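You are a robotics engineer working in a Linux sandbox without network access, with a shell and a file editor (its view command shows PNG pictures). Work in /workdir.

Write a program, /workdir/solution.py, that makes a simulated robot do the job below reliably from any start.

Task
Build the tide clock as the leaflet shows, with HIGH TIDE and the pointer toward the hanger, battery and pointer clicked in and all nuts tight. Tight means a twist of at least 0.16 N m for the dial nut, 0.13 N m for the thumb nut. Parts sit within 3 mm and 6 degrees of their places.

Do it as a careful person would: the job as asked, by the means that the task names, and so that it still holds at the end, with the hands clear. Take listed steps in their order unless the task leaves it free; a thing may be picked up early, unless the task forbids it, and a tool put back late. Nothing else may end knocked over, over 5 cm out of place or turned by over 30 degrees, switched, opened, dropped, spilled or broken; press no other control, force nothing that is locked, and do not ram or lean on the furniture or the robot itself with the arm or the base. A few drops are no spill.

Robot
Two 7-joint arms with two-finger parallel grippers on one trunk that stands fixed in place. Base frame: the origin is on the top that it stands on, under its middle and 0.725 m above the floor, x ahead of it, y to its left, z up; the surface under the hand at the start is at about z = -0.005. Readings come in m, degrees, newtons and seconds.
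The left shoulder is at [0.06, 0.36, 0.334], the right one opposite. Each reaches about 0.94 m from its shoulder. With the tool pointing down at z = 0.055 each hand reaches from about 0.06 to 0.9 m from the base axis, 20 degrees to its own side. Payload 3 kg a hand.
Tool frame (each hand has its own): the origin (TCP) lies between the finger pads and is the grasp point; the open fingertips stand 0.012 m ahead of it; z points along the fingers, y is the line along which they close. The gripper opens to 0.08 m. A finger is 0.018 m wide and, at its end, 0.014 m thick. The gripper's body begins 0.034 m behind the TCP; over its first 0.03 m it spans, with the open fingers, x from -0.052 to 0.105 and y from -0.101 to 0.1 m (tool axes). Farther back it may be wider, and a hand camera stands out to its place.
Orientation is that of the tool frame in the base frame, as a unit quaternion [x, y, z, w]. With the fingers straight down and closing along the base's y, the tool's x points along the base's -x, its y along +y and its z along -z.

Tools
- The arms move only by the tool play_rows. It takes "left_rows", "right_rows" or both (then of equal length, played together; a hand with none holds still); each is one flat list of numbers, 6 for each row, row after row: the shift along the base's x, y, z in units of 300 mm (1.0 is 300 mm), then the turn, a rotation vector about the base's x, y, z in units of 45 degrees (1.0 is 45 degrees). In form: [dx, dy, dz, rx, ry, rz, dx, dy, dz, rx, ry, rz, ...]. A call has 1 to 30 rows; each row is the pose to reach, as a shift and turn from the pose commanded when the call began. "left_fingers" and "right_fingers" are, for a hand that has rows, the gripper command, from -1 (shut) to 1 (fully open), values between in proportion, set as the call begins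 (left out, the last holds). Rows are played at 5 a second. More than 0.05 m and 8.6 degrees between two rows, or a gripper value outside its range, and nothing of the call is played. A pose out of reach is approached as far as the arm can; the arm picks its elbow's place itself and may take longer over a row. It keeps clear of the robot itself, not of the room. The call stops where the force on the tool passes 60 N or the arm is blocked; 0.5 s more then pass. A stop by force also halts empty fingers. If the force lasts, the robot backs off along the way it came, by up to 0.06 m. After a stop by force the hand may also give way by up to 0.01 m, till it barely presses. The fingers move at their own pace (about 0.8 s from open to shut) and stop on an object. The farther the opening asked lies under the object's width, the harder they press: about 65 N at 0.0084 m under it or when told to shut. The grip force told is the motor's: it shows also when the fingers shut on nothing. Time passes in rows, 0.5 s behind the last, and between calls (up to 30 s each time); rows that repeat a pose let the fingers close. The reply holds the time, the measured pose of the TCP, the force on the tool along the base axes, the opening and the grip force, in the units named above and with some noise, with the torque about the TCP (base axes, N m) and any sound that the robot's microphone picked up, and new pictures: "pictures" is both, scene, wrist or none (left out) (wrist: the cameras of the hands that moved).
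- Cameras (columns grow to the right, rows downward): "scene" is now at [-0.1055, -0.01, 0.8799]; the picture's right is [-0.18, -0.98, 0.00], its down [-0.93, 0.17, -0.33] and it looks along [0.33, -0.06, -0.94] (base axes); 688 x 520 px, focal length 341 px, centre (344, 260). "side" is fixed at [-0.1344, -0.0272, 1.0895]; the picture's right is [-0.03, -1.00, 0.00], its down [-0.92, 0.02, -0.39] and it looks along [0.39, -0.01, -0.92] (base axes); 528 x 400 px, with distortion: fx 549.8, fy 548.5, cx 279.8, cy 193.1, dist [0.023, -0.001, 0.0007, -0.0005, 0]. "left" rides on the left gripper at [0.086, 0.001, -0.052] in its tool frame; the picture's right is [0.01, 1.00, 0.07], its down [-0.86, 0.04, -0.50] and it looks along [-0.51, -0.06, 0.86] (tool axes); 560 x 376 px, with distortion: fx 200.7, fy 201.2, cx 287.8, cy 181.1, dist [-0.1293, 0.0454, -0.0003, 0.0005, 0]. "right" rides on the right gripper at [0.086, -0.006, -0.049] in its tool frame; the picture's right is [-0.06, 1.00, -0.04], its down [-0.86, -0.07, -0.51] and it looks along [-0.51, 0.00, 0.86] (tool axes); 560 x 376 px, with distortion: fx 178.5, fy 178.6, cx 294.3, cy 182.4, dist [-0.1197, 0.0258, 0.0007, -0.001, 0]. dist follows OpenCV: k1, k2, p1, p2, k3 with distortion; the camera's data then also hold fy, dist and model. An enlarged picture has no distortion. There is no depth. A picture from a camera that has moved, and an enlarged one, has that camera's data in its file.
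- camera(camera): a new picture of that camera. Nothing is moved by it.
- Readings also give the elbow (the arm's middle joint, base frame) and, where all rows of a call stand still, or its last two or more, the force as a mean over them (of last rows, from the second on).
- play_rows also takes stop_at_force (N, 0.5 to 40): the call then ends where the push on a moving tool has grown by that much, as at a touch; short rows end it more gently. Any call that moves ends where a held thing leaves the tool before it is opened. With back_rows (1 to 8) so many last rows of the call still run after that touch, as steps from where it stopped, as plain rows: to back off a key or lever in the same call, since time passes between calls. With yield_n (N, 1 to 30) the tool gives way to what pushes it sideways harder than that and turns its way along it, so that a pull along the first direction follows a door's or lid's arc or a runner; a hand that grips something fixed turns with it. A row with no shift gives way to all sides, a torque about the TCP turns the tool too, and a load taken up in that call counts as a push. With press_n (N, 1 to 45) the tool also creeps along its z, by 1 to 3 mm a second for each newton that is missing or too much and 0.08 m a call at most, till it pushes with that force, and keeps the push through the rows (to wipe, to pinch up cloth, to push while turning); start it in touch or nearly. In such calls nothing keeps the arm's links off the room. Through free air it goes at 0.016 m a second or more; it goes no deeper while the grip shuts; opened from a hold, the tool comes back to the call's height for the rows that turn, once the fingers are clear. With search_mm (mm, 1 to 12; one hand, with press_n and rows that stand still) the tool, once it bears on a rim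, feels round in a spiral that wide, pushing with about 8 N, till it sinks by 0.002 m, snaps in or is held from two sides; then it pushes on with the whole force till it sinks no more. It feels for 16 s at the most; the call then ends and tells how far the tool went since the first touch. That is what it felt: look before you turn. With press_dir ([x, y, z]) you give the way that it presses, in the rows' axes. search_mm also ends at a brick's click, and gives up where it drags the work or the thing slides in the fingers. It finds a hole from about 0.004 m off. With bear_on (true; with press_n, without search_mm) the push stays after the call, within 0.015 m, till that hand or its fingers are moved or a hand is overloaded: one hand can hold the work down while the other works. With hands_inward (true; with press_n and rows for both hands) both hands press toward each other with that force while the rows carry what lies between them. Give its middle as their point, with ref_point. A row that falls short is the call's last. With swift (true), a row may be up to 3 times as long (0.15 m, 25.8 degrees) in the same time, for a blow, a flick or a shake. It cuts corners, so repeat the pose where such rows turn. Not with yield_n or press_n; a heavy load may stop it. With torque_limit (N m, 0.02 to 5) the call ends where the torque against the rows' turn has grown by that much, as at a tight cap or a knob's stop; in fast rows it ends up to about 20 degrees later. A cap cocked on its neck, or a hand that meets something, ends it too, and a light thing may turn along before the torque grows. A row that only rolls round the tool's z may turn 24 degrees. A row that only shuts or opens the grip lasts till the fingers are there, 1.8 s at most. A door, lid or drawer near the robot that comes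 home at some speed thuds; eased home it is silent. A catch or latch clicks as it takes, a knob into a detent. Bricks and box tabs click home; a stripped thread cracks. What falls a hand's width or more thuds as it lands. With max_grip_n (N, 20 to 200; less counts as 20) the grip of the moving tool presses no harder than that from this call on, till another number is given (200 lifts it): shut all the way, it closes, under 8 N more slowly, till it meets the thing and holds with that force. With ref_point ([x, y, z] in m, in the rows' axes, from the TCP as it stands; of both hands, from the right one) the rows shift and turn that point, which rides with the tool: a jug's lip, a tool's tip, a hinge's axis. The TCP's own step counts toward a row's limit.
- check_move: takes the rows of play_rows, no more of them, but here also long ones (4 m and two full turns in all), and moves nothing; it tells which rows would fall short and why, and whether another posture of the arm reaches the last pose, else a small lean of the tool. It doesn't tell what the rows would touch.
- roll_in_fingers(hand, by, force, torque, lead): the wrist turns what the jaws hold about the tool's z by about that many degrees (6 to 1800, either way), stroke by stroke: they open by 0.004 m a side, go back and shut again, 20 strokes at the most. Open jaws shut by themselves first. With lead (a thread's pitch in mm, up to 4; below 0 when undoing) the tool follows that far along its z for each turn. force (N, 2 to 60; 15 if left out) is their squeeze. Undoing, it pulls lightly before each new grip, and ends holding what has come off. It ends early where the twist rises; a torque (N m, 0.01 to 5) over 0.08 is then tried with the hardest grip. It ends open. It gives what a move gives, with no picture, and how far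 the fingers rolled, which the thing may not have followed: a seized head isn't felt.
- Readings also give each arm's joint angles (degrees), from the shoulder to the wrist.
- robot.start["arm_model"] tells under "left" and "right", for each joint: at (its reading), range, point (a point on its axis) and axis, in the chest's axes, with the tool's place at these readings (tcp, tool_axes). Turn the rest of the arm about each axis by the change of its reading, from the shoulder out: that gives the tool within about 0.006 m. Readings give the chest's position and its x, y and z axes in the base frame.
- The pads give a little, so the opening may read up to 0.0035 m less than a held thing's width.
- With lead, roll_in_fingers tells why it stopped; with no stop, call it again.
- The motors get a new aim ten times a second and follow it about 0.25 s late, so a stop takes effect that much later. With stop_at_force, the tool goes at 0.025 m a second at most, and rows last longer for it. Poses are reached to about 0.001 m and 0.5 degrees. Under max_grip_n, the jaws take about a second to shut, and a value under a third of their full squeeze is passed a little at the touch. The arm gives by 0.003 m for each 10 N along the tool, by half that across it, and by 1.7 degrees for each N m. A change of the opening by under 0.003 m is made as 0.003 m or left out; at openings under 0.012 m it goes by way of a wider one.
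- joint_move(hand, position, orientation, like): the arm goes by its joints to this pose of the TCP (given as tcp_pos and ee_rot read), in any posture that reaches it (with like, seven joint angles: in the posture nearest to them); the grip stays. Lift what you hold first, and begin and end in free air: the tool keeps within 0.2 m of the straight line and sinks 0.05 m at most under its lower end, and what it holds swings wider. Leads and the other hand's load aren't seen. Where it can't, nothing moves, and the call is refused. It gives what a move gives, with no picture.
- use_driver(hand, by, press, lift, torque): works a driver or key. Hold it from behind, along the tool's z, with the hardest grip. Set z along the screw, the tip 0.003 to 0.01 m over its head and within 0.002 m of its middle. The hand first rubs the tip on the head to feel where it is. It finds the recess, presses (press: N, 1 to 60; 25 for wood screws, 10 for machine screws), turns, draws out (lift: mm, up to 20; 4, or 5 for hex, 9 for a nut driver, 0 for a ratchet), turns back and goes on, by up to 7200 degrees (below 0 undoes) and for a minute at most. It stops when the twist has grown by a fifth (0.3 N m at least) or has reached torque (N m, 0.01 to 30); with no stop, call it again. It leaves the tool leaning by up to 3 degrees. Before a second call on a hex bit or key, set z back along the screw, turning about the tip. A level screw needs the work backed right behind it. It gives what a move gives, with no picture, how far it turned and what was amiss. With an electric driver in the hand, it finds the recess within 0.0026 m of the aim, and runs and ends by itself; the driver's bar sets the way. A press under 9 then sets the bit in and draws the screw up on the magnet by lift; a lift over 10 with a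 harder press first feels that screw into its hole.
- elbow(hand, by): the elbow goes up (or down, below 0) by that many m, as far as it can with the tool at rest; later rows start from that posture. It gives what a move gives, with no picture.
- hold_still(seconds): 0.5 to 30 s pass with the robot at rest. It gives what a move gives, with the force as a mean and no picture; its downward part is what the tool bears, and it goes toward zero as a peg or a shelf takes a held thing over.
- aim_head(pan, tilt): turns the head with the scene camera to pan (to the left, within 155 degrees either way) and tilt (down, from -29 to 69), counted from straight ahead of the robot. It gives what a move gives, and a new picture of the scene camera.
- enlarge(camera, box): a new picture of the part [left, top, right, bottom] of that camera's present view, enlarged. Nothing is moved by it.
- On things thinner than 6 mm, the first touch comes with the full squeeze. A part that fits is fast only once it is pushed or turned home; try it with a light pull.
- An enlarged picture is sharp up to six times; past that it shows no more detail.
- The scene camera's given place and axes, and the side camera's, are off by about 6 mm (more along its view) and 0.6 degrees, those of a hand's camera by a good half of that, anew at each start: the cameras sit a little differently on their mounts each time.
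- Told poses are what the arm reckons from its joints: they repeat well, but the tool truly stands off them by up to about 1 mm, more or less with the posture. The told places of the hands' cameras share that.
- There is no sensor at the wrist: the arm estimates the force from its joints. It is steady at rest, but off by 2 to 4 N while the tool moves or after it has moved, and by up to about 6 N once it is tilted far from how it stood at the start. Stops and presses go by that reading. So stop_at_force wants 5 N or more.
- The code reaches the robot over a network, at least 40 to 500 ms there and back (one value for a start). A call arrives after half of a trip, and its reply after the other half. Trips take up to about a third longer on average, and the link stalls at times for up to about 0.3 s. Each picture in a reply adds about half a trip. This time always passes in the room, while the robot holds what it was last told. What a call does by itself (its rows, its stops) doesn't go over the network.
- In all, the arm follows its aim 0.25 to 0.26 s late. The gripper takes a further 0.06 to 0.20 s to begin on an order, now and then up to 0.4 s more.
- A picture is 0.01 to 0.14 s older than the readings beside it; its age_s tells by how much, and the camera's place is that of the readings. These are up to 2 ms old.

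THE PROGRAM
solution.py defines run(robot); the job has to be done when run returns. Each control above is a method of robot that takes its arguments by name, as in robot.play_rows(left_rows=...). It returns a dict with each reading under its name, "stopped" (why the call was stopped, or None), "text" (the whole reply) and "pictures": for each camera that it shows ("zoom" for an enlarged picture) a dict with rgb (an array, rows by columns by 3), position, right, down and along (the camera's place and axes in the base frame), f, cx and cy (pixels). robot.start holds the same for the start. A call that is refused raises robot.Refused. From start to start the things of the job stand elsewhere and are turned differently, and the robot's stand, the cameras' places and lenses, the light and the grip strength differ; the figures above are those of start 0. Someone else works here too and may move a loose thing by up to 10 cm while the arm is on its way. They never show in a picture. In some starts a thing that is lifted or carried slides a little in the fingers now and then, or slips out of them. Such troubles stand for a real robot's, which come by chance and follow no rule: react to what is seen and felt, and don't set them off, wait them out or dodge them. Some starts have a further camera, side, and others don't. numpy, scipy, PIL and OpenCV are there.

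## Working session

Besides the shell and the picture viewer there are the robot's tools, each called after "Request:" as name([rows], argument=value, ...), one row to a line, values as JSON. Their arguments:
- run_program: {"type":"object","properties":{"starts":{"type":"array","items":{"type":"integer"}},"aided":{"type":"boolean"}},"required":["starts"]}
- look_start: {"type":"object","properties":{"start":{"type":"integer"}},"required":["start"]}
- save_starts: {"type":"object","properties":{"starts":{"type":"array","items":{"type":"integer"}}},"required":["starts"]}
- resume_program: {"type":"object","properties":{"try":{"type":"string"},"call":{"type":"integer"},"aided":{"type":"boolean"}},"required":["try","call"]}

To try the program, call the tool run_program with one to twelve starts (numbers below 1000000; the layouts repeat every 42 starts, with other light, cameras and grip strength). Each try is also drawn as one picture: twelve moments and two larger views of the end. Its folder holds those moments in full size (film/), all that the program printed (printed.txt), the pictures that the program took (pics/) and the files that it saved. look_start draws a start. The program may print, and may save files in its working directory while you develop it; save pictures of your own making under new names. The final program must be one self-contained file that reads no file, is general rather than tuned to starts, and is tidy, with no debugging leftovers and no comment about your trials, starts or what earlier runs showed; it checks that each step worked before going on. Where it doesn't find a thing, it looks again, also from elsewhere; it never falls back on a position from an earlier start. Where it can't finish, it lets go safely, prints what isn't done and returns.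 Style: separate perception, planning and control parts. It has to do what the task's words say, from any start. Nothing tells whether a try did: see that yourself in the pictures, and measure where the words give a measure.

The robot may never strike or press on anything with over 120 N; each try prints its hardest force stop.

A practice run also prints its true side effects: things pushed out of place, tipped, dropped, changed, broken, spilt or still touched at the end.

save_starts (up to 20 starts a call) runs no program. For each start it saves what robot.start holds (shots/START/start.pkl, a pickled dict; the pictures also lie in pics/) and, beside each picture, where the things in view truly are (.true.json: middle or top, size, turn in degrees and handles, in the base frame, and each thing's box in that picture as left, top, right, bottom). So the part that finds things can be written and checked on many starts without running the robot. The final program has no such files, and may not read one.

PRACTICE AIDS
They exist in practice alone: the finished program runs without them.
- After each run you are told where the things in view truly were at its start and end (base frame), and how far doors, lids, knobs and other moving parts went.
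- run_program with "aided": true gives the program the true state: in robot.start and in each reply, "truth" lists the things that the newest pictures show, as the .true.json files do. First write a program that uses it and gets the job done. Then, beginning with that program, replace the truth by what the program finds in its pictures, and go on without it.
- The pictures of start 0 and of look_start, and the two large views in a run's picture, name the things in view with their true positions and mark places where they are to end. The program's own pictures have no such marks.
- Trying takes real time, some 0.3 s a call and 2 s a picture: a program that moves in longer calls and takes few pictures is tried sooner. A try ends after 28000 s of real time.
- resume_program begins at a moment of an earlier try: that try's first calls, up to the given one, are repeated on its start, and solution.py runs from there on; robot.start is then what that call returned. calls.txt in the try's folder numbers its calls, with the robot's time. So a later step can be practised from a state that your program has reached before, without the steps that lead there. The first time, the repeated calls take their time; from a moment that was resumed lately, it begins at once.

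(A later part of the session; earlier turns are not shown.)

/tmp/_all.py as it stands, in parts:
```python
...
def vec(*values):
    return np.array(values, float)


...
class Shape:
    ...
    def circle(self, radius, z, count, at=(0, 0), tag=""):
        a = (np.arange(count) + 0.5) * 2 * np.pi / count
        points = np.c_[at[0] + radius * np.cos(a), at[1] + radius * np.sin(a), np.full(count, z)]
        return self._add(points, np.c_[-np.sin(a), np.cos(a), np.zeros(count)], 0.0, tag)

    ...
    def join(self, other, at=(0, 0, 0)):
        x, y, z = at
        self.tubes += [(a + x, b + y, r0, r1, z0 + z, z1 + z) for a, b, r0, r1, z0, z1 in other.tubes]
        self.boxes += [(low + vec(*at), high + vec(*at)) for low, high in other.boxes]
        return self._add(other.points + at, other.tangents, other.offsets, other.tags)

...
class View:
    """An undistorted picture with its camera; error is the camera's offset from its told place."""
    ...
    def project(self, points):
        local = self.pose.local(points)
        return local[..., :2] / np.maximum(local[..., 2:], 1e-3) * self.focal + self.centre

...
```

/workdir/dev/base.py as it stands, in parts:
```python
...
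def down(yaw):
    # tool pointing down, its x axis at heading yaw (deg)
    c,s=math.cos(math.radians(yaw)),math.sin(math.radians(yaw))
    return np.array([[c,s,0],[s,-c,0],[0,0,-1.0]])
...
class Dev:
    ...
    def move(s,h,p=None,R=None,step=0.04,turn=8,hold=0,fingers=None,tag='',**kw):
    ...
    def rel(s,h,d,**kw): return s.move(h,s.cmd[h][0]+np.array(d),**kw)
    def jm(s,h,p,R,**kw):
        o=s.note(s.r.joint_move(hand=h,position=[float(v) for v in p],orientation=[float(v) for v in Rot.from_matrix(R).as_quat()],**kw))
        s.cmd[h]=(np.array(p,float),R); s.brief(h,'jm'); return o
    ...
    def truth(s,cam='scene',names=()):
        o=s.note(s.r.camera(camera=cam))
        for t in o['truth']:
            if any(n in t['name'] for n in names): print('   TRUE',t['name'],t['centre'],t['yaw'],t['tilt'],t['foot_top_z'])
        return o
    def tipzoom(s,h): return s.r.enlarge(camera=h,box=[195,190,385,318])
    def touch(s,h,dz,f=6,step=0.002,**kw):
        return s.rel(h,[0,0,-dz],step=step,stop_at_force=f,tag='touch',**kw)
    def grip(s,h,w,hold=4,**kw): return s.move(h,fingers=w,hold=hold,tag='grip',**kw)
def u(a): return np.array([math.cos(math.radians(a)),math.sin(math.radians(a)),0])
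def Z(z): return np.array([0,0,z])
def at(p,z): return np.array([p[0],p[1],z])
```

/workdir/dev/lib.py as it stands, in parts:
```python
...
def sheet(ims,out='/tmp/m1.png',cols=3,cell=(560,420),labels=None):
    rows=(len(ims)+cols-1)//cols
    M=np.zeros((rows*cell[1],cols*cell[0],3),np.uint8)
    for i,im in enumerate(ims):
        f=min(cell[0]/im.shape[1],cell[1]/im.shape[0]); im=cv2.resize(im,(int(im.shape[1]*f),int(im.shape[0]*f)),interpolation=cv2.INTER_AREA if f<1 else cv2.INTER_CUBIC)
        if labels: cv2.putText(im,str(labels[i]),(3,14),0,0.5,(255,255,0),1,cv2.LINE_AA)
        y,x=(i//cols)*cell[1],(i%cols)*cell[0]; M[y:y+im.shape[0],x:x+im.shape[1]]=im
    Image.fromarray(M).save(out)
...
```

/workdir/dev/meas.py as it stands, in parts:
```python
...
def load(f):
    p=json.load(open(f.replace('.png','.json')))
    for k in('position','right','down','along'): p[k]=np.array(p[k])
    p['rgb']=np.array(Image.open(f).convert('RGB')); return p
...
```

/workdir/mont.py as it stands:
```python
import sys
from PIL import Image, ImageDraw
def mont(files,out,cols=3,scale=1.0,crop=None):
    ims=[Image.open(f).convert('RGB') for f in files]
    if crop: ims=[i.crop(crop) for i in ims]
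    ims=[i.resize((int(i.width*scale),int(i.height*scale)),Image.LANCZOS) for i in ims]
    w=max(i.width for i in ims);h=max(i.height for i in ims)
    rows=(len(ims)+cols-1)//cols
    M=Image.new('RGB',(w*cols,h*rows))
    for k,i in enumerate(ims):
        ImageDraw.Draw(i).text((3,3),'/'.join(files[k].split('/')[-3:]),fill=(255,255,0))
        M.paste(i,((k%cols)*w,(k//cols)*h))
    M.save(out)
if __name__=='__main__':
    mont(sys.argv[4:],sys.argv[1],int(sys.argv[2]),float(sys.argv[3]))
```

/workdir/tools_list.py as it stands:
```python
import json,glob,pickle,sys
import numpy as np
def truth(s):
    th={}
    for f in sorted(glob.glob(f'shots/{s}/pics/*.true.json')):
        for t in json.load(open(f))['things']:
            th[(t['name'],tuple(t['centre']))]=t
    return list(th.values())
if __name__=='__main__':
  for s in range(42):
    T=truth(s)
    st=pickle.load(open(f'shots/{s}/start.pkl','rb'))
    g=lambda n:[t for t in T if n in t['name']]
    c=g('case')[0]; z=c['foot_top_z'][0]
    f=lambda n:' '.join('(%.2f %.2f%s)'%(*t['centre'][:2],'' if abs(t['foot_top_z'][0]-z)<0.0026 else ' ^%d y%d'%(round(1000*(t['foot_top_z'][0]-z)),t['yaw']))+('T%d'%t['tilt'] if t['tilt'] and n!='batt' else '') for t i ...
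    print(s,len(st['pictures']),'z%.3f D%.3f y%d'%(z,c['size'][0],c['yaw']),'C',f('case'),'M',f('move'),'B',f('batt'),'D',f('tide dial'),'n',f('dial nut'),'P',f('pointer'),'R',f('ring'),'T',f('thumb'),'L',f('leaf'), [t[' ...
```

```bash
cd /workdir && grep '##' runs/018_start2/log.txt | cut -c1-250
```

```text
## press 0 0.10/0 w0.0151 | 0.06/2 0.06/2 0.07/2 0.06/2 z0.0423 w0.0151 | 0.07/2 yaw -116.0 z 0.0423 [-27.0, -134.0, -134.0] rel 107.0
## press 0 0.21/1 w0.0151 | -0.03/-0 0.00/-1 -0.01/-1 -0.01/-1 z0.0423 w0.0151 | 0.00/-2 yaw -56.2 z 0.0423 [-57.0, -148.0, -148.0] rel 91.0
## press 0 0.08/-1 w0.0151 | 0.04/0 0.02/1 0.05/1 -0.01/2 z0.0424 w0.0151 | 0.04/0 yaw -41.4 z 0.0424 [-86.0, -175.0, -174.0] rel 88.0
## press 3 0.09/1 w0.0151 0.11/8 | 0.04/4 -0.18/2 -0.12/4 -0.13/4 z0.0423 w0.0151 | -0.15/-0 -0.17/-0 yaw -70.0 z 0.0423 [-115.0, 164.0, 165.0] rel 80.0
## press 3 0.15/0 w0.0151 0.17/0 | 0.11/0 0.09/0 0.10/0 0.12/0 z0.0422 w0.0151 | 0.08/1 0.05/0 yaw -54.3 z 0.0421 [-144.0, 136.0, 136.0] rel 80.0
## press 6 0.16/0 w0.0151 0.07/3 | 0.34/2 0.19/3 0.27/4 0.35/4 z0.0422 w0.0151 | 0.26/-1 0.21/-0 yaw -38.0 z 0.0422 [-172.0, 114.0, 115.0] rel 73.0
## press 6 0.16/1 w0.0151 0.19/2 | 0.29/2 0.13/3 0.16/4 0.12/1 z0.0422 w0.0151 | 0.18/0 0.15/-1 yaw -66.3 z 0.0422 [160.0, 87.0, 89.0] rel 71.0
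## press 9 -0.06/-0 w0.0151 -0.13/6 | 0.10/8 0.23/8 0.01/8 -0.04/9 z0.0422 w0.0151 | -0.05/2 -0.10/2 yaw -49.0 z 0.042 [133.0, 65.0, 66.0] rel 67.0
## press 9 0.00/1 w0.0151 0.05/7 | 0.34/5 0.27/5 0.16/6 0.05/6 z0.0421 w0.0151 | 0.02/-1 0.02/-1 yaw -31.1 z 0.0421 [106.0, 40.0, 41.0] rel 65.0
## press 12 0.00/2 w0.0151 -0.11/13 | 0.43/11 0.26/11 0.28/12 0.20/11 z0.0429 w0.0151 | 0.05/0 -0.02/-0 yaw -58.0 z 0.0429 [81.0, 21.0, 23.0] rel 58.0
## press 12 0.15/0 w0.0151 0.09/9 | 0.52/8 0.39/9 0.25/10 0.21/10 z0.0422 w0.0151 | 0.25/1 0.22/0 yaw -37.9 z 0.0421 [55.0, -2.0, 0.0] rel 55.0
## press 12 0.19/0 w0.0151 0.17/13 | 0.65/11 0.49/10 0.42/10 0.43/10 z0.0425 w0.0153 | 0.25/-1 0.21/-0 yaw -64.0 z 0.0424 [31.0, -23.0, -21.0] rel 52.0
## press 18 0.13/-0 w0.0151 0.21/15 | 0.54/16 0.42/16 0.31/16 0.26/16 z0.0420 w0.0153 | 0.19/2 0.13/1 yaw -43.4 z 0.042 [8.0, -42.0, -39.0] rel 47.0
## press 18 0.15/1 w0.0151 0.20/16 | 0.56/13 0.46/14 0.58/17 0.35/12 z0.0420 w0.0153 | 0.28/-0 0.20/-1 yaw -66.2 z 0.0419 [-15.0, -61.0, -58.0] rel 43.0
## press 18 0.18/1 w0.0151 0.33/16 | 0.57/16 0.42/15 0.33/15 0.38/15 z0.0419 w0.0158 | 0.08/1 0.02/0 yaw -44.0 z 0.042 [-34.0, -79.0, -76.0] rel 42.0
## press 25 0.05/0 w0.0151 0.11/24 | 0.56/22 0.47/22 0.41/22 0.41/22 z0.0422 w0.0161 | 0.30/0 0.18/0 yaw -63.3 z 0.0422 [-38.0, -83.0, -80.0] rel 42.0
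## press 25 0.12/2 w0.0151 0.19/24 | 0.49/22 0.35/21 0.38/21 0.37/21 z0.0419 w0.0161 | 0.24/-0 0.14/-1 yaw -67.0 z 0.0419 [-41.0, -84.0, -81.0] rel 40.0
## press 25 0.06/0 w0.0151 0.07/23 | 0.59/23 0.50/22 0.56/23 0.41/21 z0.0419 w0.0161 | 0.24/1 0.20/0 yaw -70.0 z 0.0419 [-49.0, -92.0, -89.0] rel 40.0
```

```bash
cd /workdir
cat > solution.py <<'EOF'
import sys; sys.path.insert(0,'/workdir/dev')
from base import *
def run(robot):
    sys.stdout=open('log.txt','w',buffering=1)
    d=Dev(robot); h='right'; s=0.975; z0=-0.0077
    C=np.array([0.3880,-0.0542,0]); cy=-89
    d.rel(h,Z(0.08))
    d.move(h,at(C,0.12),down(1)); d.tipzoom(h); robot.enlarge(camera=h,box=[140,60,440,262])
    P=np.array([0.255,-0.187,0])-u(-49)*0.017*s
    d.move(h,at(P,0.1),down(-49),fingers=0.035); d.move(h,at(P,0.04)); d.tipzoom(h)
    d.move(h,at(P,z0+0.0145),step=0.01); d.grip(h,0,max_grip_n=40,hold=6); d.tipzoom(h)
    d.move(h,at(P,0.1),step=0.02); d.tipzoom(h)
    d.move(h,at(C,0.1),down(1)); d.move(h,at(C,z0+0.075)); d.tipzoom(h); d.truth(h,['pointer','nut','movement'])
    d.touch(h,0.02,f=6); d.tipzoom(h); d.truth(h,['pointer'])
    for f in (10,15,20,30):
        o=d.move(h,hold=8,press_n=f); d.truth(h,['pointer'])
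        if 'heard' in o['text']: break
    d.tipzoom(h)
EOF
```

```text
(no output)
```

Request:
resume_program(try="018_start2", call=176, aided=true)

```text
start 2: the program ran to its end; ended at 360 s after 28 calls; force stops 0; side effects: tc works is still touched; tc hand is still touched; picture: runs/019_start2/film.png
truly, at the start (base frame, m): wooden clock case middle [0.404, -0.071, 0.024], turned -134.0 degrees; clock movement middle [0.309, 0.097, 0.016], turned -59.0 degrees; tide dial middle [0.352, 0.239, -0.002], turned -94.0 degrees; porthole ring middle [0.431, -0.289, 0.001], turned 33.0 degrees; clock battery middle [0.165, 0.15, -0.001], turned -54.0 degrees; dial nut middle [0.309, -0.362, -0.004], turned -18.0 degrees; clock pointer middle [0.255, -0.187, -0.002], turned -139.0 degrees; thumb nut middle [0.249, 0.019, -0.002], turned -95.0 degrees; thumb nut middle [0.208, -0.102, -0.002], turned -155.0 degrees; leaflet middle [0.643, 0.037, 0.13], turned -82.0 degrees
truly, at the end (base frame, m): wooden clock case middle [0.374, -0.072, 0.024], turned 136.0 degrees; clock movement middle [0.379, -0.057, 0.025], turned -172.0 degrees; tide dial middle [0.381, -0.061, 0.033], turned -173.0 degrees; porthole ring middle [0.431, -0.289, 0.001], turned 33.0 degrees; dial nut middle [0.381, -0.061, 0.035], turned -92.0 degrees; clock pointer middle [0.405, -0.054, 0.051], turned -89.0 degrees; thumb nut middle [0.249, 0.019, -0.002], turned -95.0 degrees; thumb nut middle [0.208, -0.102, -0.002], turned -155.0 degrees; leaflet middle [0.643, 0.037, 0.13], turned -82.0 degrees
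```

```bash
cd /workdir; cat runs/019_start2/log.txt | cut -c1-250; tail -3 runs/018_start2/calls.txt; ls runs/019_start2/pics | grep zoom.png
```

```text
 t333.9 right [0.3882, -0.0574, 0.1223] F [0.4, -1.0, -1.5] T [0.07, 0.01, 0.08] w 0.0151 59.8 
 t335.9 right [0.3873, -0.0547, 0.1203] F [0.9, -2.1, -2.4] T [0.31, -0.01, 0.1] w 0.0151 59.9 
 t338.3 right [0.2434, -0.1746, 0.0998] F [0.0, -0.6, 0.4] T [0.11, -0.07, 0.06] w 0.0351 0.1 
 t339.2 right [0.2442, -0.1745, 0.0401] F [0.5, -1.9, 1.1] T [0.14, -0.02, 0.17] w 0.0351 0.0 
 t340.7 right [0.2437, -0.1747, 0.0071] F [1.1, -1.2, 0.5] T [0.08, -0.15, 0.26] w 0.0351 0.1 
grip t343.6 right [0.2435, -0.1747, 0.0071] F [1.2, -1.2, 0.5] T [0.08, -0.15, 0.26] w 0.0111 37.3 
 t345.3 right [0.2433, -0.1747, 0.1] F [1.6, -2.4, 1.4] T [0.5, 0.18, -0.01] w 0.0111 37.2 
 t347.4 right [0.3875, -0.0543, 0.1] F [-0.4, -2.1, 1.6] T [0.18, -0.28, 0.11] w 0.0109 37.1 
 t348.1 right [0.3875, -0.0542, 0.0672] F [0.4, -1.8, 1.7] T [0.25, 0.02, 0.17] w 0.0109 37.0 
   TRUE clock movement [0.379, -0.058, 0.025] -173.0 5 [-0.001, 0.052]
   TRUE dial nut [0.38, -0.062, 0.035] -92.0 5 [0.03, 0.04]
   TRUE clock pointer [0.404, -0.054, 0.059] -89.0 0 [0.053, 0.065]
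   TRUE thumb nut [0.249, 0.019, -0.002] -95.0 0 [-0.008, 0.005]
   TRUE thumb nut [0.208, -0.102, -0.002] -155.0 0 [-0.008, 0.005]
touch t349.9 right [0.3881, -0.0545, 0.0608] F [1.0, -0.8, 2.9] T [0.1, 0.06, 0.07] w 0.0109 37.0 stopped in row 5 (right hand): FORCE
   TRUE clock pointer [0.405, -0.054, 0.052] -89.0 0 [0.046, 0.059]
 t352.5 right [0.3883, -0.0542, 0.0603] F [-0.9, -0.8, 11.1] T [0.08, 0.08, 0.04] w 0.0109 36.9 
   TRUE clock pointer [0.405, -0.054, 0.052] -89.0 0 [0.045, 0.058]
 t354.9 right [0.3883, -0.0541, 0.0602] F [-0.1, -1.8, 16.4] T [0.03, 0.11, 0.06] w 0.0109 36.9 
   TRUE clock pointer [0.405, -0.054, 0.052] -89.0 0 [0.045, 0.058]
 t357.3 right [0.3884, -0.054, 0.0601] F [-1.4, -2.2, 20.0] T [0.03, 0.16, 0.04] w 0.0109 36.8 
   TRUE clock pointer [0.405, -0.054, 0.052] -89.0 0 [0.045, 0.058]
 t359.8 right [0.3886, -0.0538, 0.0599] F [-3.1, -2.9, 28.8] T [-0.05, 0.25, 0.05] w 0.0109 37.0 
   TRUE clock pointer [0.405, -0.054, 0.051] -89.0 0 [0.045, 0.058]
306 488.3 s play_rows
307 490.1 s play_rows
308 490.2 s camera
211_zoom.png
212_zoom.png
215_zoom.png
219_zoom.png
221_zoom.png
224_zoom.png
227_zoom.png
237_zoom.png
```

Request:
resume_program(try="018_start2", call=308, aided=true)

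```text
start 2: the program ran to its end; ended at 520 s after 28 calls; force stops 0; side effects: tc hand is still touched; picture: runs/020_start2/film.png
truly, at the start (base frame, m): wooden clock case middle [0.404, -0.071, 0.024], turned -134.0 degrees; clock movement middle [0.309, 0.097, 0.016], turned -59.0 degrees; tide dial middle [0.352, 0.239, -0.002], turned -94.0 degrees; porthole ring middle [0.431, -0.289, 0.001], turned 33.0 degrees; clock battery middle [0.165, 0.15, -0.001], turned -54.0 degrees; dial nut middle [0.309, -0.362, -0.004], turned -18.0 degrees; clock pointer middle [0.255, -0.187, -0.002], turned -139.0 degrees; thumb nut middle [0.249, 0.019, -0.002], turned -95.0 degrees; thumb nut middle [0.208, -0.102, -0.002], turned -155.0 degrees; leaflet middle [0.643, 0.037, 0.13], turned -82.0 degrees
truly, at the end (base frame, m): wooden clock case middle [0.408, -0.053, 0.024], turned -89.0 degrees; tide dial middle [0.388, -0.054, 0.03], turned -91.0 degrees; porthole ring middle [0.431, -0.289, 0.001], turned 33.0 degrees; dial nut middle [0.388, -0.054, 0.032], turned -48.0 degrees; clock pointer middle [0.405, -0.054, 0.043], turned -89.0 degrees; thumb nut middle [0.249, 0.019, -0.002], turned -95.0 degrees; thumb nut middle [0.208, -0.102, -0.002], turned -155.0 degrees; leaflet middle [0.643, 0.037, 0.13], turned -82.0 degrees
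```

```bash
cd /workdir; cat runs/020_start2/log.txt | grep -v thumb | cut -c1-250; tail -1 runs/020_start2/calls.txt; python mont.py /tmp/m1.png 3 0.9 runs/020_start2/pics/*zoom.png
```

```text
 t491.4 right [0.3882, -0.0575, 0.1228] F [0.5, -0.7, -0.1] T [0.24, -0.01, 0.19] w 0.0261 0.1 
 t493.7 right [0.3879, -0.0542, 0.1207] F [1.7, -2.0, 1.3] T [0.27, 0.1, 0.09] w 0.0261 0.1 
 t496.1 right [0.2443, -0.1742, 0.1005] F [1.1, -3.1, 0.1] T [0.33, 0.03, 0.16] w 0.0351 0.0 
 t497.2 right [0.2447, -0.1749, 0.0407] F [0.7, -2.3, 0.2] T [0.26, -0.02, 0.1] w 0.0351 0.0 
 t498.6 right [0.2439, -0.1746, 0.0076] F [1.5, -1.2, 0.6] T [0.01, -0.03, 0.09] w 0.0351 0.0 
grip t501.6 right [0.2439, -0.1745, 0.0073] F [1.6, -1.2, 0.4] T [-0.01, -0.02, 0.1] w 0.0109 36.6 
 t503.2 right [0.2439, -0.1753, 0.1006] F [0.0, -1.4, 0.0] T [0.17, 0.0, 0.05] w 0.0109 36.9 
 t505.5 right [0.3882, -0.054, 0.1] F [1.1, -0.2, 0.9] T [0.07, 0.1, 0.15] w 0.0109 36.5 
 t506.2 right [0.3879, -0.0546, 0.0678] F [0.0, -2.0, 0.5] T [0.22, 0.02, 0.09] w 0.0109 36.3 
   TRUE clock movement [0.384, -0.054, 0.022] -90.0 0 [-0.002, 0.045]
   TRUE dial nut [0.388, -0.054, 0.032] -49.0 0 [0.027, 0.036]
   TRUE clock pointer [0.405, -0.054, 0.059] -89.0 0 [0.052, 0.065]
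touch t509.3 right [0.3879, -0.0542, 0.052] F [0.1, -0.5, 1.2] T [0.12, 0.03, 0.17] w 0.0109 36.0 heard: snap | stopped in row 11 (right hand): FORCE
   TRUE clock pointer [0.405, -0.054, 0.043] -89.0 0 [0.037, 0.05]
 t511.8 right [0.3879, -0.0542, 0.052] F [-1.5, -1.5, 7.7] T [0.09, 0.07, 0.17] w 0.0109 35.9 
   TRUE clock pointer [0.405, -0.054, 0.043] -89.0 0 [0.037, 0.05]
 t514.3 right [0.388, -0.0542, 0.052] F [-3.8, -2.7, 16.8] T [0.08, 0.1, 0.17] w 0.0109 35.9 
   TRUE clock pointer [0.405, -0.054, 0.043] -89.0 0 [0.037, 0.05]
 t516.7 right [0.3881, -0.0542, 0.052] F [-4.5, -3.0, 19.9] T [0.06, 0.11, 0.17] w 0.0109 36.3 
   TRUE clock pointer [0.405, -0.054, 0.043] -89.0 0 [0.037, 0.05]
 t519.4 right [0.3882, -0.0541, 0.0519] F [-7.7, -4.8, 32.4] T [0.04, 0.13, 0.18] w 0.0109 35.9 
   TRUE clock pointer [0.405, -0.054, 0.043] -89.0 0 [0.037, 0.05]
336 519.5 s enlarge
```

View /tmp/m1.png

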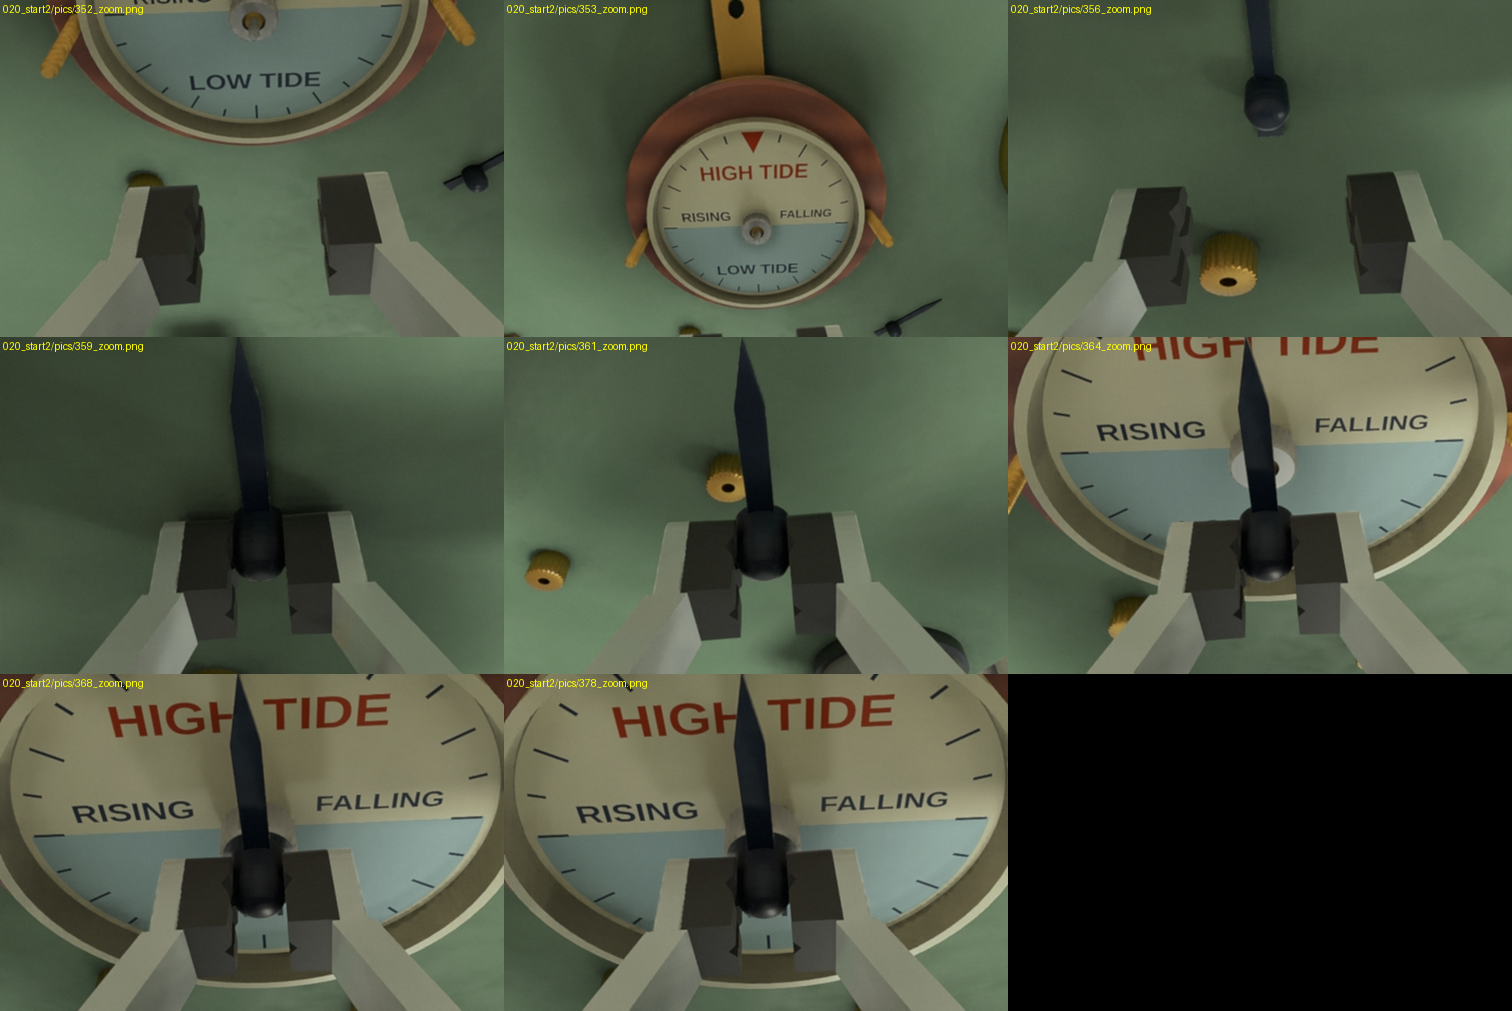

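```bash
cd /workdir
python - <<'EOF'
from tools_list import *
for s in range(0,42,3):
    for t in truth(s):
        if 'leaf' in t['name']: print(s,{k:v for k,v in t.items() if k not in('name','box')})
print([t for t in truth(5) if 'batt' in t['name']])
EOF
python mont.py /tmp/m1.png 3 0.9 runs/006_start6/pics/04[35]_zoom.png runs/006_start6/pics/052_zoom.png $(ls runs/011_start2/pics/*zoom.png | head -9)
```

```text
0 {'centre': [0.529, -0.029, 0.128], 'size': [0.423, 0.194, 0.267], 'yaw': -103.0, 'tilt': 0, 'foot_top_z': [-0.005, 0.262]}
3 {'centre': [0.638, 0.003, 0.12], 'size': [0.404, 0.185, 0.255], 'yaw': -91.0, 'tilt': 0, 'foot_top_z': [-0.007, 0.248]}
6 {'centre': [0.667, 0.083, 0.128], 'size': [0.432, 0.198, 0.273], 'yaw': -100.0, 'tilt': 0, 'foot_top_z': [-0.008, 0.265]}
9 {'centre': [0.618, 0.136, 0.133], 'size': [0.426, 0.196, 0.269], 'yaw': -82.0, 'tilt': 0, 'foot_top_z': [-0.002, 0.268]}
12 {'centre': [0.646, 0.01, 0.134], 'size': [0.444, 0.204, 0.281], 'yaw': -90.0, 'tilt': 0, 'foot_top_z': [-0.006, 0.275]}
15 {'centre': [0.603, 0.037, 0.127], 'size': [0.412, 0.189, 0.26], 'yaw': -78.0, 'tilt': 0, 'foot_top_z': [-0.003, 0.257]}
18 {'centre': [0.567, 0.086, 0.121], 'size': [0.39, 0.179, 0.246], 'yaw': -78.0, 'tilt': 0, 'foot_top_z': [-0.003, 0.244]}
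21 {'centre': [0.631, 0.112, 0.128], 'size': [0.428, 0.196, 0.27], 'yaw': -93.0, 'tilt': 0, 'foot_top_z': [-0.007, 0.263]}
24 {'centre': [0.627, -0.117, 0.121], 'size': [0.411, 0.188, 0.259], 'yaw': -102.0, 'tilt': 0, 'foot_top_z': [-0.009, 0.25]}
27 {'centre': [0.662, 0.115, 0.128], 'size': [0.424, 0.195, 0.268], 'yaw': -102.0, 'tilt': 0, 'foot_top_z': [-0.006, 0.262]}
30 {'centre': [0.63, -0.054, 0.125], 'size': [0.397, 0.182, 0.251], 'yaw': -87.0, 'tilt': 0, 'foot_top_z': [-0.001, 0.25]}
33 {'centre': [0.657, -0.004, 0.125], 'size': [0.398, 0.183, 0.252], 'yaw': -80.0, 'tilt': 0, 'foot_top_z': [-0.001, 0.251]}
36 {'centre': [0.597, 0.094, 0.123], 'size': [0.413, 0.19, 0.261], 'yaw': -78.0, 'tilt': 0, 'foot_top_z': [-0.008, 0.253]}
39 {'centre': [0.596, -0.015, 0.14], 'size': [0.453, 0.208, 0.286], 'yaw': -84.0, 'tilt': 0, 'foot_top_z': [-0.004, 0.283]}
[{'name': 'clock battery', 'centre': [0.462, -0.081, 0.0], 'size': [0.048, 0.013, 0.013], 'yaw': 141.0, 'tilt': 11, 'foot_top_z': [-0.008, 0.007], 'box': [316, 193, 333, 206]}]
```

View /tmp/m1.png

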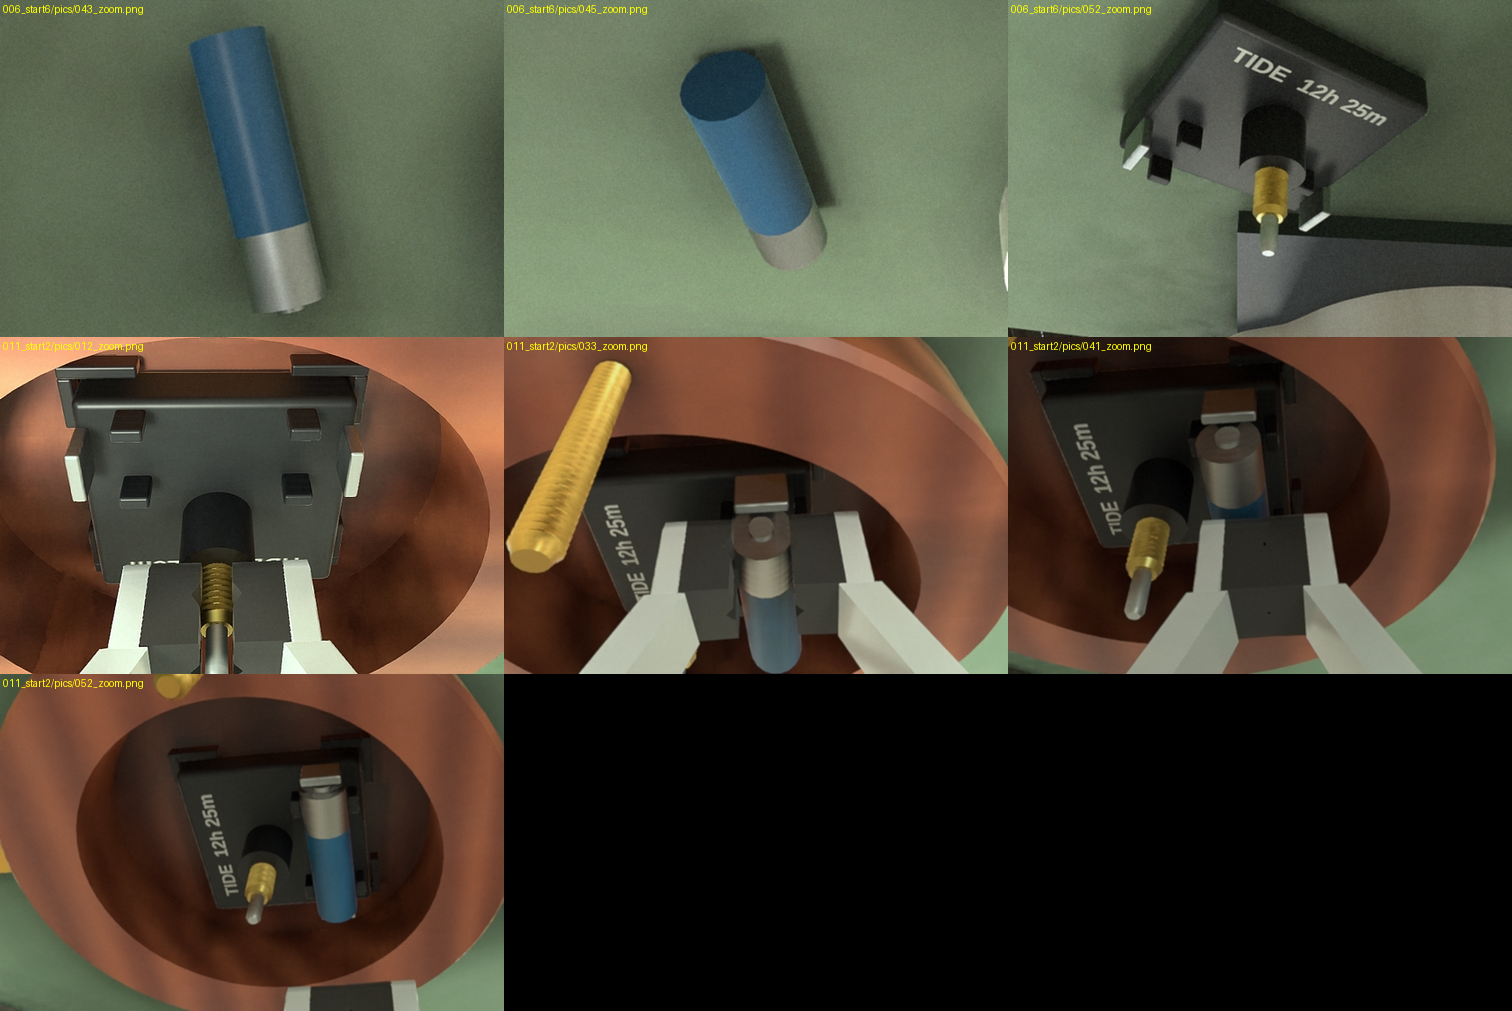

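```bash
cd /workdir && cat > dev/t3.py <<'EOF'
from lib import *
import pickle,sys
sys.path.insert(0,'/workdir'); os.chdir('/workdir')
from tools_list import truth
ims=[];L=[26,19,1,34,23,22]
for s in L:
    st=pickle.load(open(f'shots/{s}/start.pkl','rb')); v=View(st['pictures']['scene'],np.zeros(6))
    im=v.rgb.copy()
    for x in np.arange(0,0.81,0.2):
        for y in np.arange(-0.6,0.61,0.2):
            cv2.circle(im,tuple(v.project(vec(x,y,0)).astype(int)),2,(255,0,0),-1)
    ims.append(im)
sheet(ims,cols=3,cell=(620,468),labels=L)
P=np.array([[*pickle.load(open(f'shots/{s}/start.pkl','rb'))['left_tcp_pos'],*pickle.load(open(f'shots/{s}/start.pkl','rb'))['right_tcp_pos']] for s in range(42)])
print(P.min(0),P.max(0)); print(P[L])
print([int([t for t in truth(s) if 'leaf' in t['name']][0]['yaw']+90) for s in range(42)])
EOF
cd dev && python t3.py
```

```text
[ 0.4153 -0.1048  0.2383  0.365  -0.539   0.2417] [0.6881 0.5052 0.3527 0.6727 0.0172 0.3538]
[[ 0.5498 -0.1048  0.2845  0.4333 -0.4788  0.3265]
 [ 0.4849  0.0107  0.2462  0.4634 -0.4628  0.3491]
 [ 0.5623 -0.0286  0.3126  0.4189 -0.4807  0.347 ]
 [ 0.5195  0.2322  0.3117  0.6129 -0.2334  0.2559]
 [ 0.5846 -0.1048  0.3064  0.365  -0.4492  0.3213]
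 [ 0.5547  0.0745  0.338   0.4031 -0.3851  0.3278]]
[-13, 34, 8, -1, 9, -1, -10, -10, 10, 8, 2, -1, 0, 5, 2, 12, 14, 16, 12, 36, 3, -3, -5, 0, -12, 0, 45, -12, 6, 2, 3, -10, -3, 10, 17, -7, 12, -10, 2, 6, -11, 2]
```

View /tmp/m1.png

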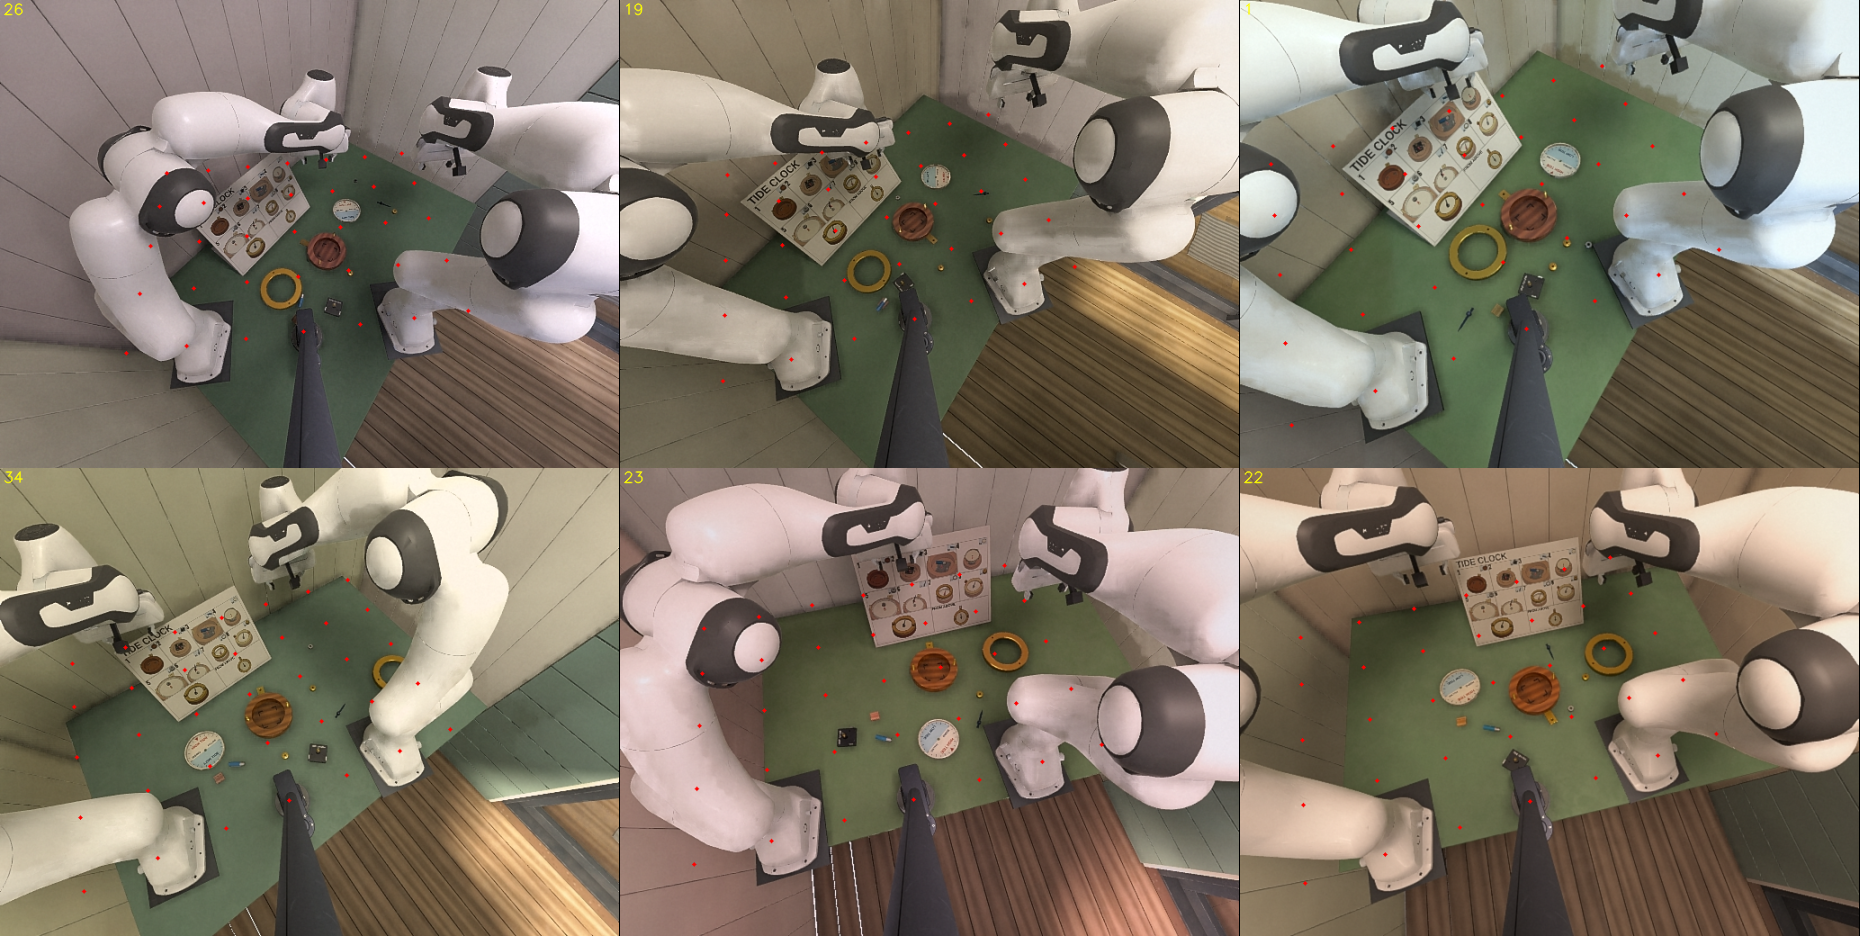

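```bash
cd /workdir
cat > solution.py <<'EOF'
import sys; sys.path.insert(0,'/workdir/dev')
from base import *
def run(robot):
    sys.stdout=open('log.txt','w',buffering=1)
    d=Dev(robot)
    t=time.time()
    d.jm('left',[0.40,0.36,0.55],down(180),like=[0,-30,0,120,0,90,0]); print('## jm real',time.time()-t,d.last['clock'],d.last['left_joint angles'],d.last['left_elbow'])
    d.jm('right',[0.40,-0.3,0.35],down(180),like=[0,-30,0,120,0,90,0]); print('## jm real',time.time()-t,d.last['clock'],d.last['right_joint angles'])
    robot.aim_head(pan=0,tilt=69)
    h='right'
    d.move(h,[0.35,-0.2,0.3],down(270)); d.move(h,[0.3,-0.15,0.25],down(333)@Rot.from_euler('y',-20,degrees=True).as_matrix(),pictures='wrist')
    d.move(h,[0.35,0.0,0.25],down(360)@Rot.from_euler('y',-20,degrees=True).as_matrix(),pictures='wrist')
    d.move(h,[0.3,0.1,0.25],down(380),pictures='both')
    d.move(h,[0.33,0.0,0.2],down(300));d.move(h,[0.33,0.0,0.14],down(240))
    print('##',d.last['right_joint angles'])
    p0,R0=d.cmd[h]
    def chk(p,yaw,pitch,show=False):
        R=down(yaw)@Rot.from_euler('y',pitch,degrees=True).as_matrix(); rv=Rot.from_matrix(R@R0.T).as_rotvec(degrees=True)/45
        rows=[0,0,0,*rv,*((at(p,0.14)-p0)/0.3),*rv,*((np.array(p)-p0)/0.3),*rv]
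        t=time.time(); o=robot.check_move(right_rows=[float(v) for v in rows])
        if show: print('##',p,yaw,pitch,'%.1fs'%(time.time()-t),o['text'])
        return 'every row' in o['text']
    for p,y,pi in(([0.08,0.23,0.035],270,0),([0.08,0.23,0.035],300,-30),([0.04,0.11,0.035],180,0),([0.11,0.0,0.035],180,0)): chk(p,y,pi,True)
    t=time.time()
    for p in([0.08,0.23,0.035],[0.10,0.19,0.035],[0.04,0.11,0.035],[0.09,0.12,0.035],[0.11,0.0,0.035],[0.08,0.0,0.01],[0.14,0.06,0.035],[0.23,0.28,0.015],[0.14,0.21,0.01],[0.09,-0.11,0.035],[0.16,-0.18,0.01]):
        print('##',p,' | '.join(''.join('#' if chk(p,y,pi) else '.' for y in range(150,391,30)) for pi in(0,20,40,-20)))
    print('## real',time.time()-t, robot.hold_still(seconds=0.5)['clock'])
EOF
```

```text
(no output)
```

Request:
run_program(starts=[4], aided=true)

```text
start 4: the program ran to its end; ended at 37 s after 410 calls; force stops 0; side effects: none; picture: runs/021_start4/film.png
truly, at the start (base frame, m): wooden clock case middle [0.398, 0.078, 0.03], turned 89.0 degrees; clock movement middle [0.041, 0.113, 0.02], turned 16.0 degrees; tide dial middle [0.366, 0.313, 0.001], turned -157.0 degrees; porthole ring middle [0.532, -0.287, 0.005], turned 163.0 degrees; clock battery middle [0.236, -0.028, 0.002], turned -4.0 degrees; dial nut middle [0.254, -0.295, -0.001], turned -10.0 degrees; clock pointer middle [0.206, 0.261, 0.001], turned -176.0 degrees; thumb nut middle [0.338, -0.051, 0.001], turned -142.0 degrees; thumb nut middle [0.164, 0.038, 0.001], turned 78.0 degrees; leaflet middle [0.608, 0.207, 0.135], turned -81.0 degrees
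truly, at the end (base frame, m): wooden clock case middle [0.398, 0.078, 0.03], turned 89.0 degrees; clock movement middle [0.041, 0.113, 0.02], turned 16.0 degrees; tide dial middle [0.366, 0.313, 0.001], turned -157.0 degrees; porthole ring middle [0.532, -0.287, 0.005], turned 163.0 degrees; clock battery middle [0.236, -0.028, 0.002], turned -4.0 degrees; dial nut middle [0.254, -0.295, -0.001], turned -10.0 degrees; clock pointer middle [0.206, 0.261, 0.001], turned -176.0 degrees; thumb nut middle [0.338, -0.051, 0.001], turned -142.0 degrees; thumb nut middle [0.164, 0.038, 0.001], turned 78.0 degrees; leaflet middle [0.608, 0.207, 0.135], turned -81.0 degrees
```

```bash
cd /workdir; grep '##' runs/021_start4/log.txt | cut -c1-600; python mont.py /tmp/m1.png 3 1 $(ls runs/021_start4/pics/*.png | grep -v 000_)
```

```text
## jm real 1.1124227046966553 1.5 [0.0, -36.7, 0.1, 121.0, -0.1, 95.6, 0.1] [-0.063, 0.3601, 0.637]
## jm real 2.8456344604492188 3.9 [-24.5, -43.6, 29.9, 150.2, 21.6, 70.8, -9.5]
## [32.2, 4.3, 20.5, 147.1, -2.9, 28.9, -4.6]
## [0.08, 0.23, 0.035] 270 0 0.3s right hand would fall short: row 2, 3 (row 2: the arm would meet the other arm; short by 0.059 m and 0.0 degrees; no clear posture reaches the last pose from here; it does with the tool turned by [30.0, 0.0, 0.0] degrees about the base axes)
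## [0.08, 0.23, 0.035] 300 -30 0.1s every row is in reach
## [0.04, 0.11, 0.035] 180 0 0.6s right hand would fall short: row 2, 3 (row 2: the arm would meet the robot's body; short by 0.01 m and 0.0 degrees; no clear posture reaches the last pose from here; it does with the tool turned by [-11.0, 11.0, 0.0] degrees about the base axes)
## [0.11, 0.0, 0.035] 180 0 0.3s right hand would fall short: row 3 (row 3: the arm would meet the robot's body; short by 0.08 m and 0.0 degrees; no clear posture reaches the last pose from here; it does with the tool turned by [-11.0, 11.0, 0.0] degrees about the base axes)
## [0.08, 0.23, 0.035] ......... | ......... | ......... | .........
## [0.1, 0.19, 0.035] ......... | #........ | #........ | ...####..
## [0.04, 0.11, 0.035] ..#..#..# | .##.....# | .##...... | .....#.##
## [0.09, 0.12, 0.035] .######## | ####..### | ####..#.. | ..#.#####
## [0.11, 0.0, 0.035] #.##.#### | ####..### | ####..... | ..#..####
## [0.08, 0.0, 0.01] ......... | ......... | ###...... | ......###
## [0.14, 0.06, 0.035] ######### | ######### | ####...#. | .#.######
## [0.23, 0.28, 0.015] ..#..#### | ###...... | ###...... | ....#####
## [0.14, 0.21, 0.01] ....###.. | ......... | ##....... | ....###..
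## [0.09, -0.11, 0.035] ......... | .######.. | .##.#.... | .......##
## [0.16, -0.18, 0.01] ......... | ..###.... | .#####... | ........#
## real 110.59392166137695 37.0
```

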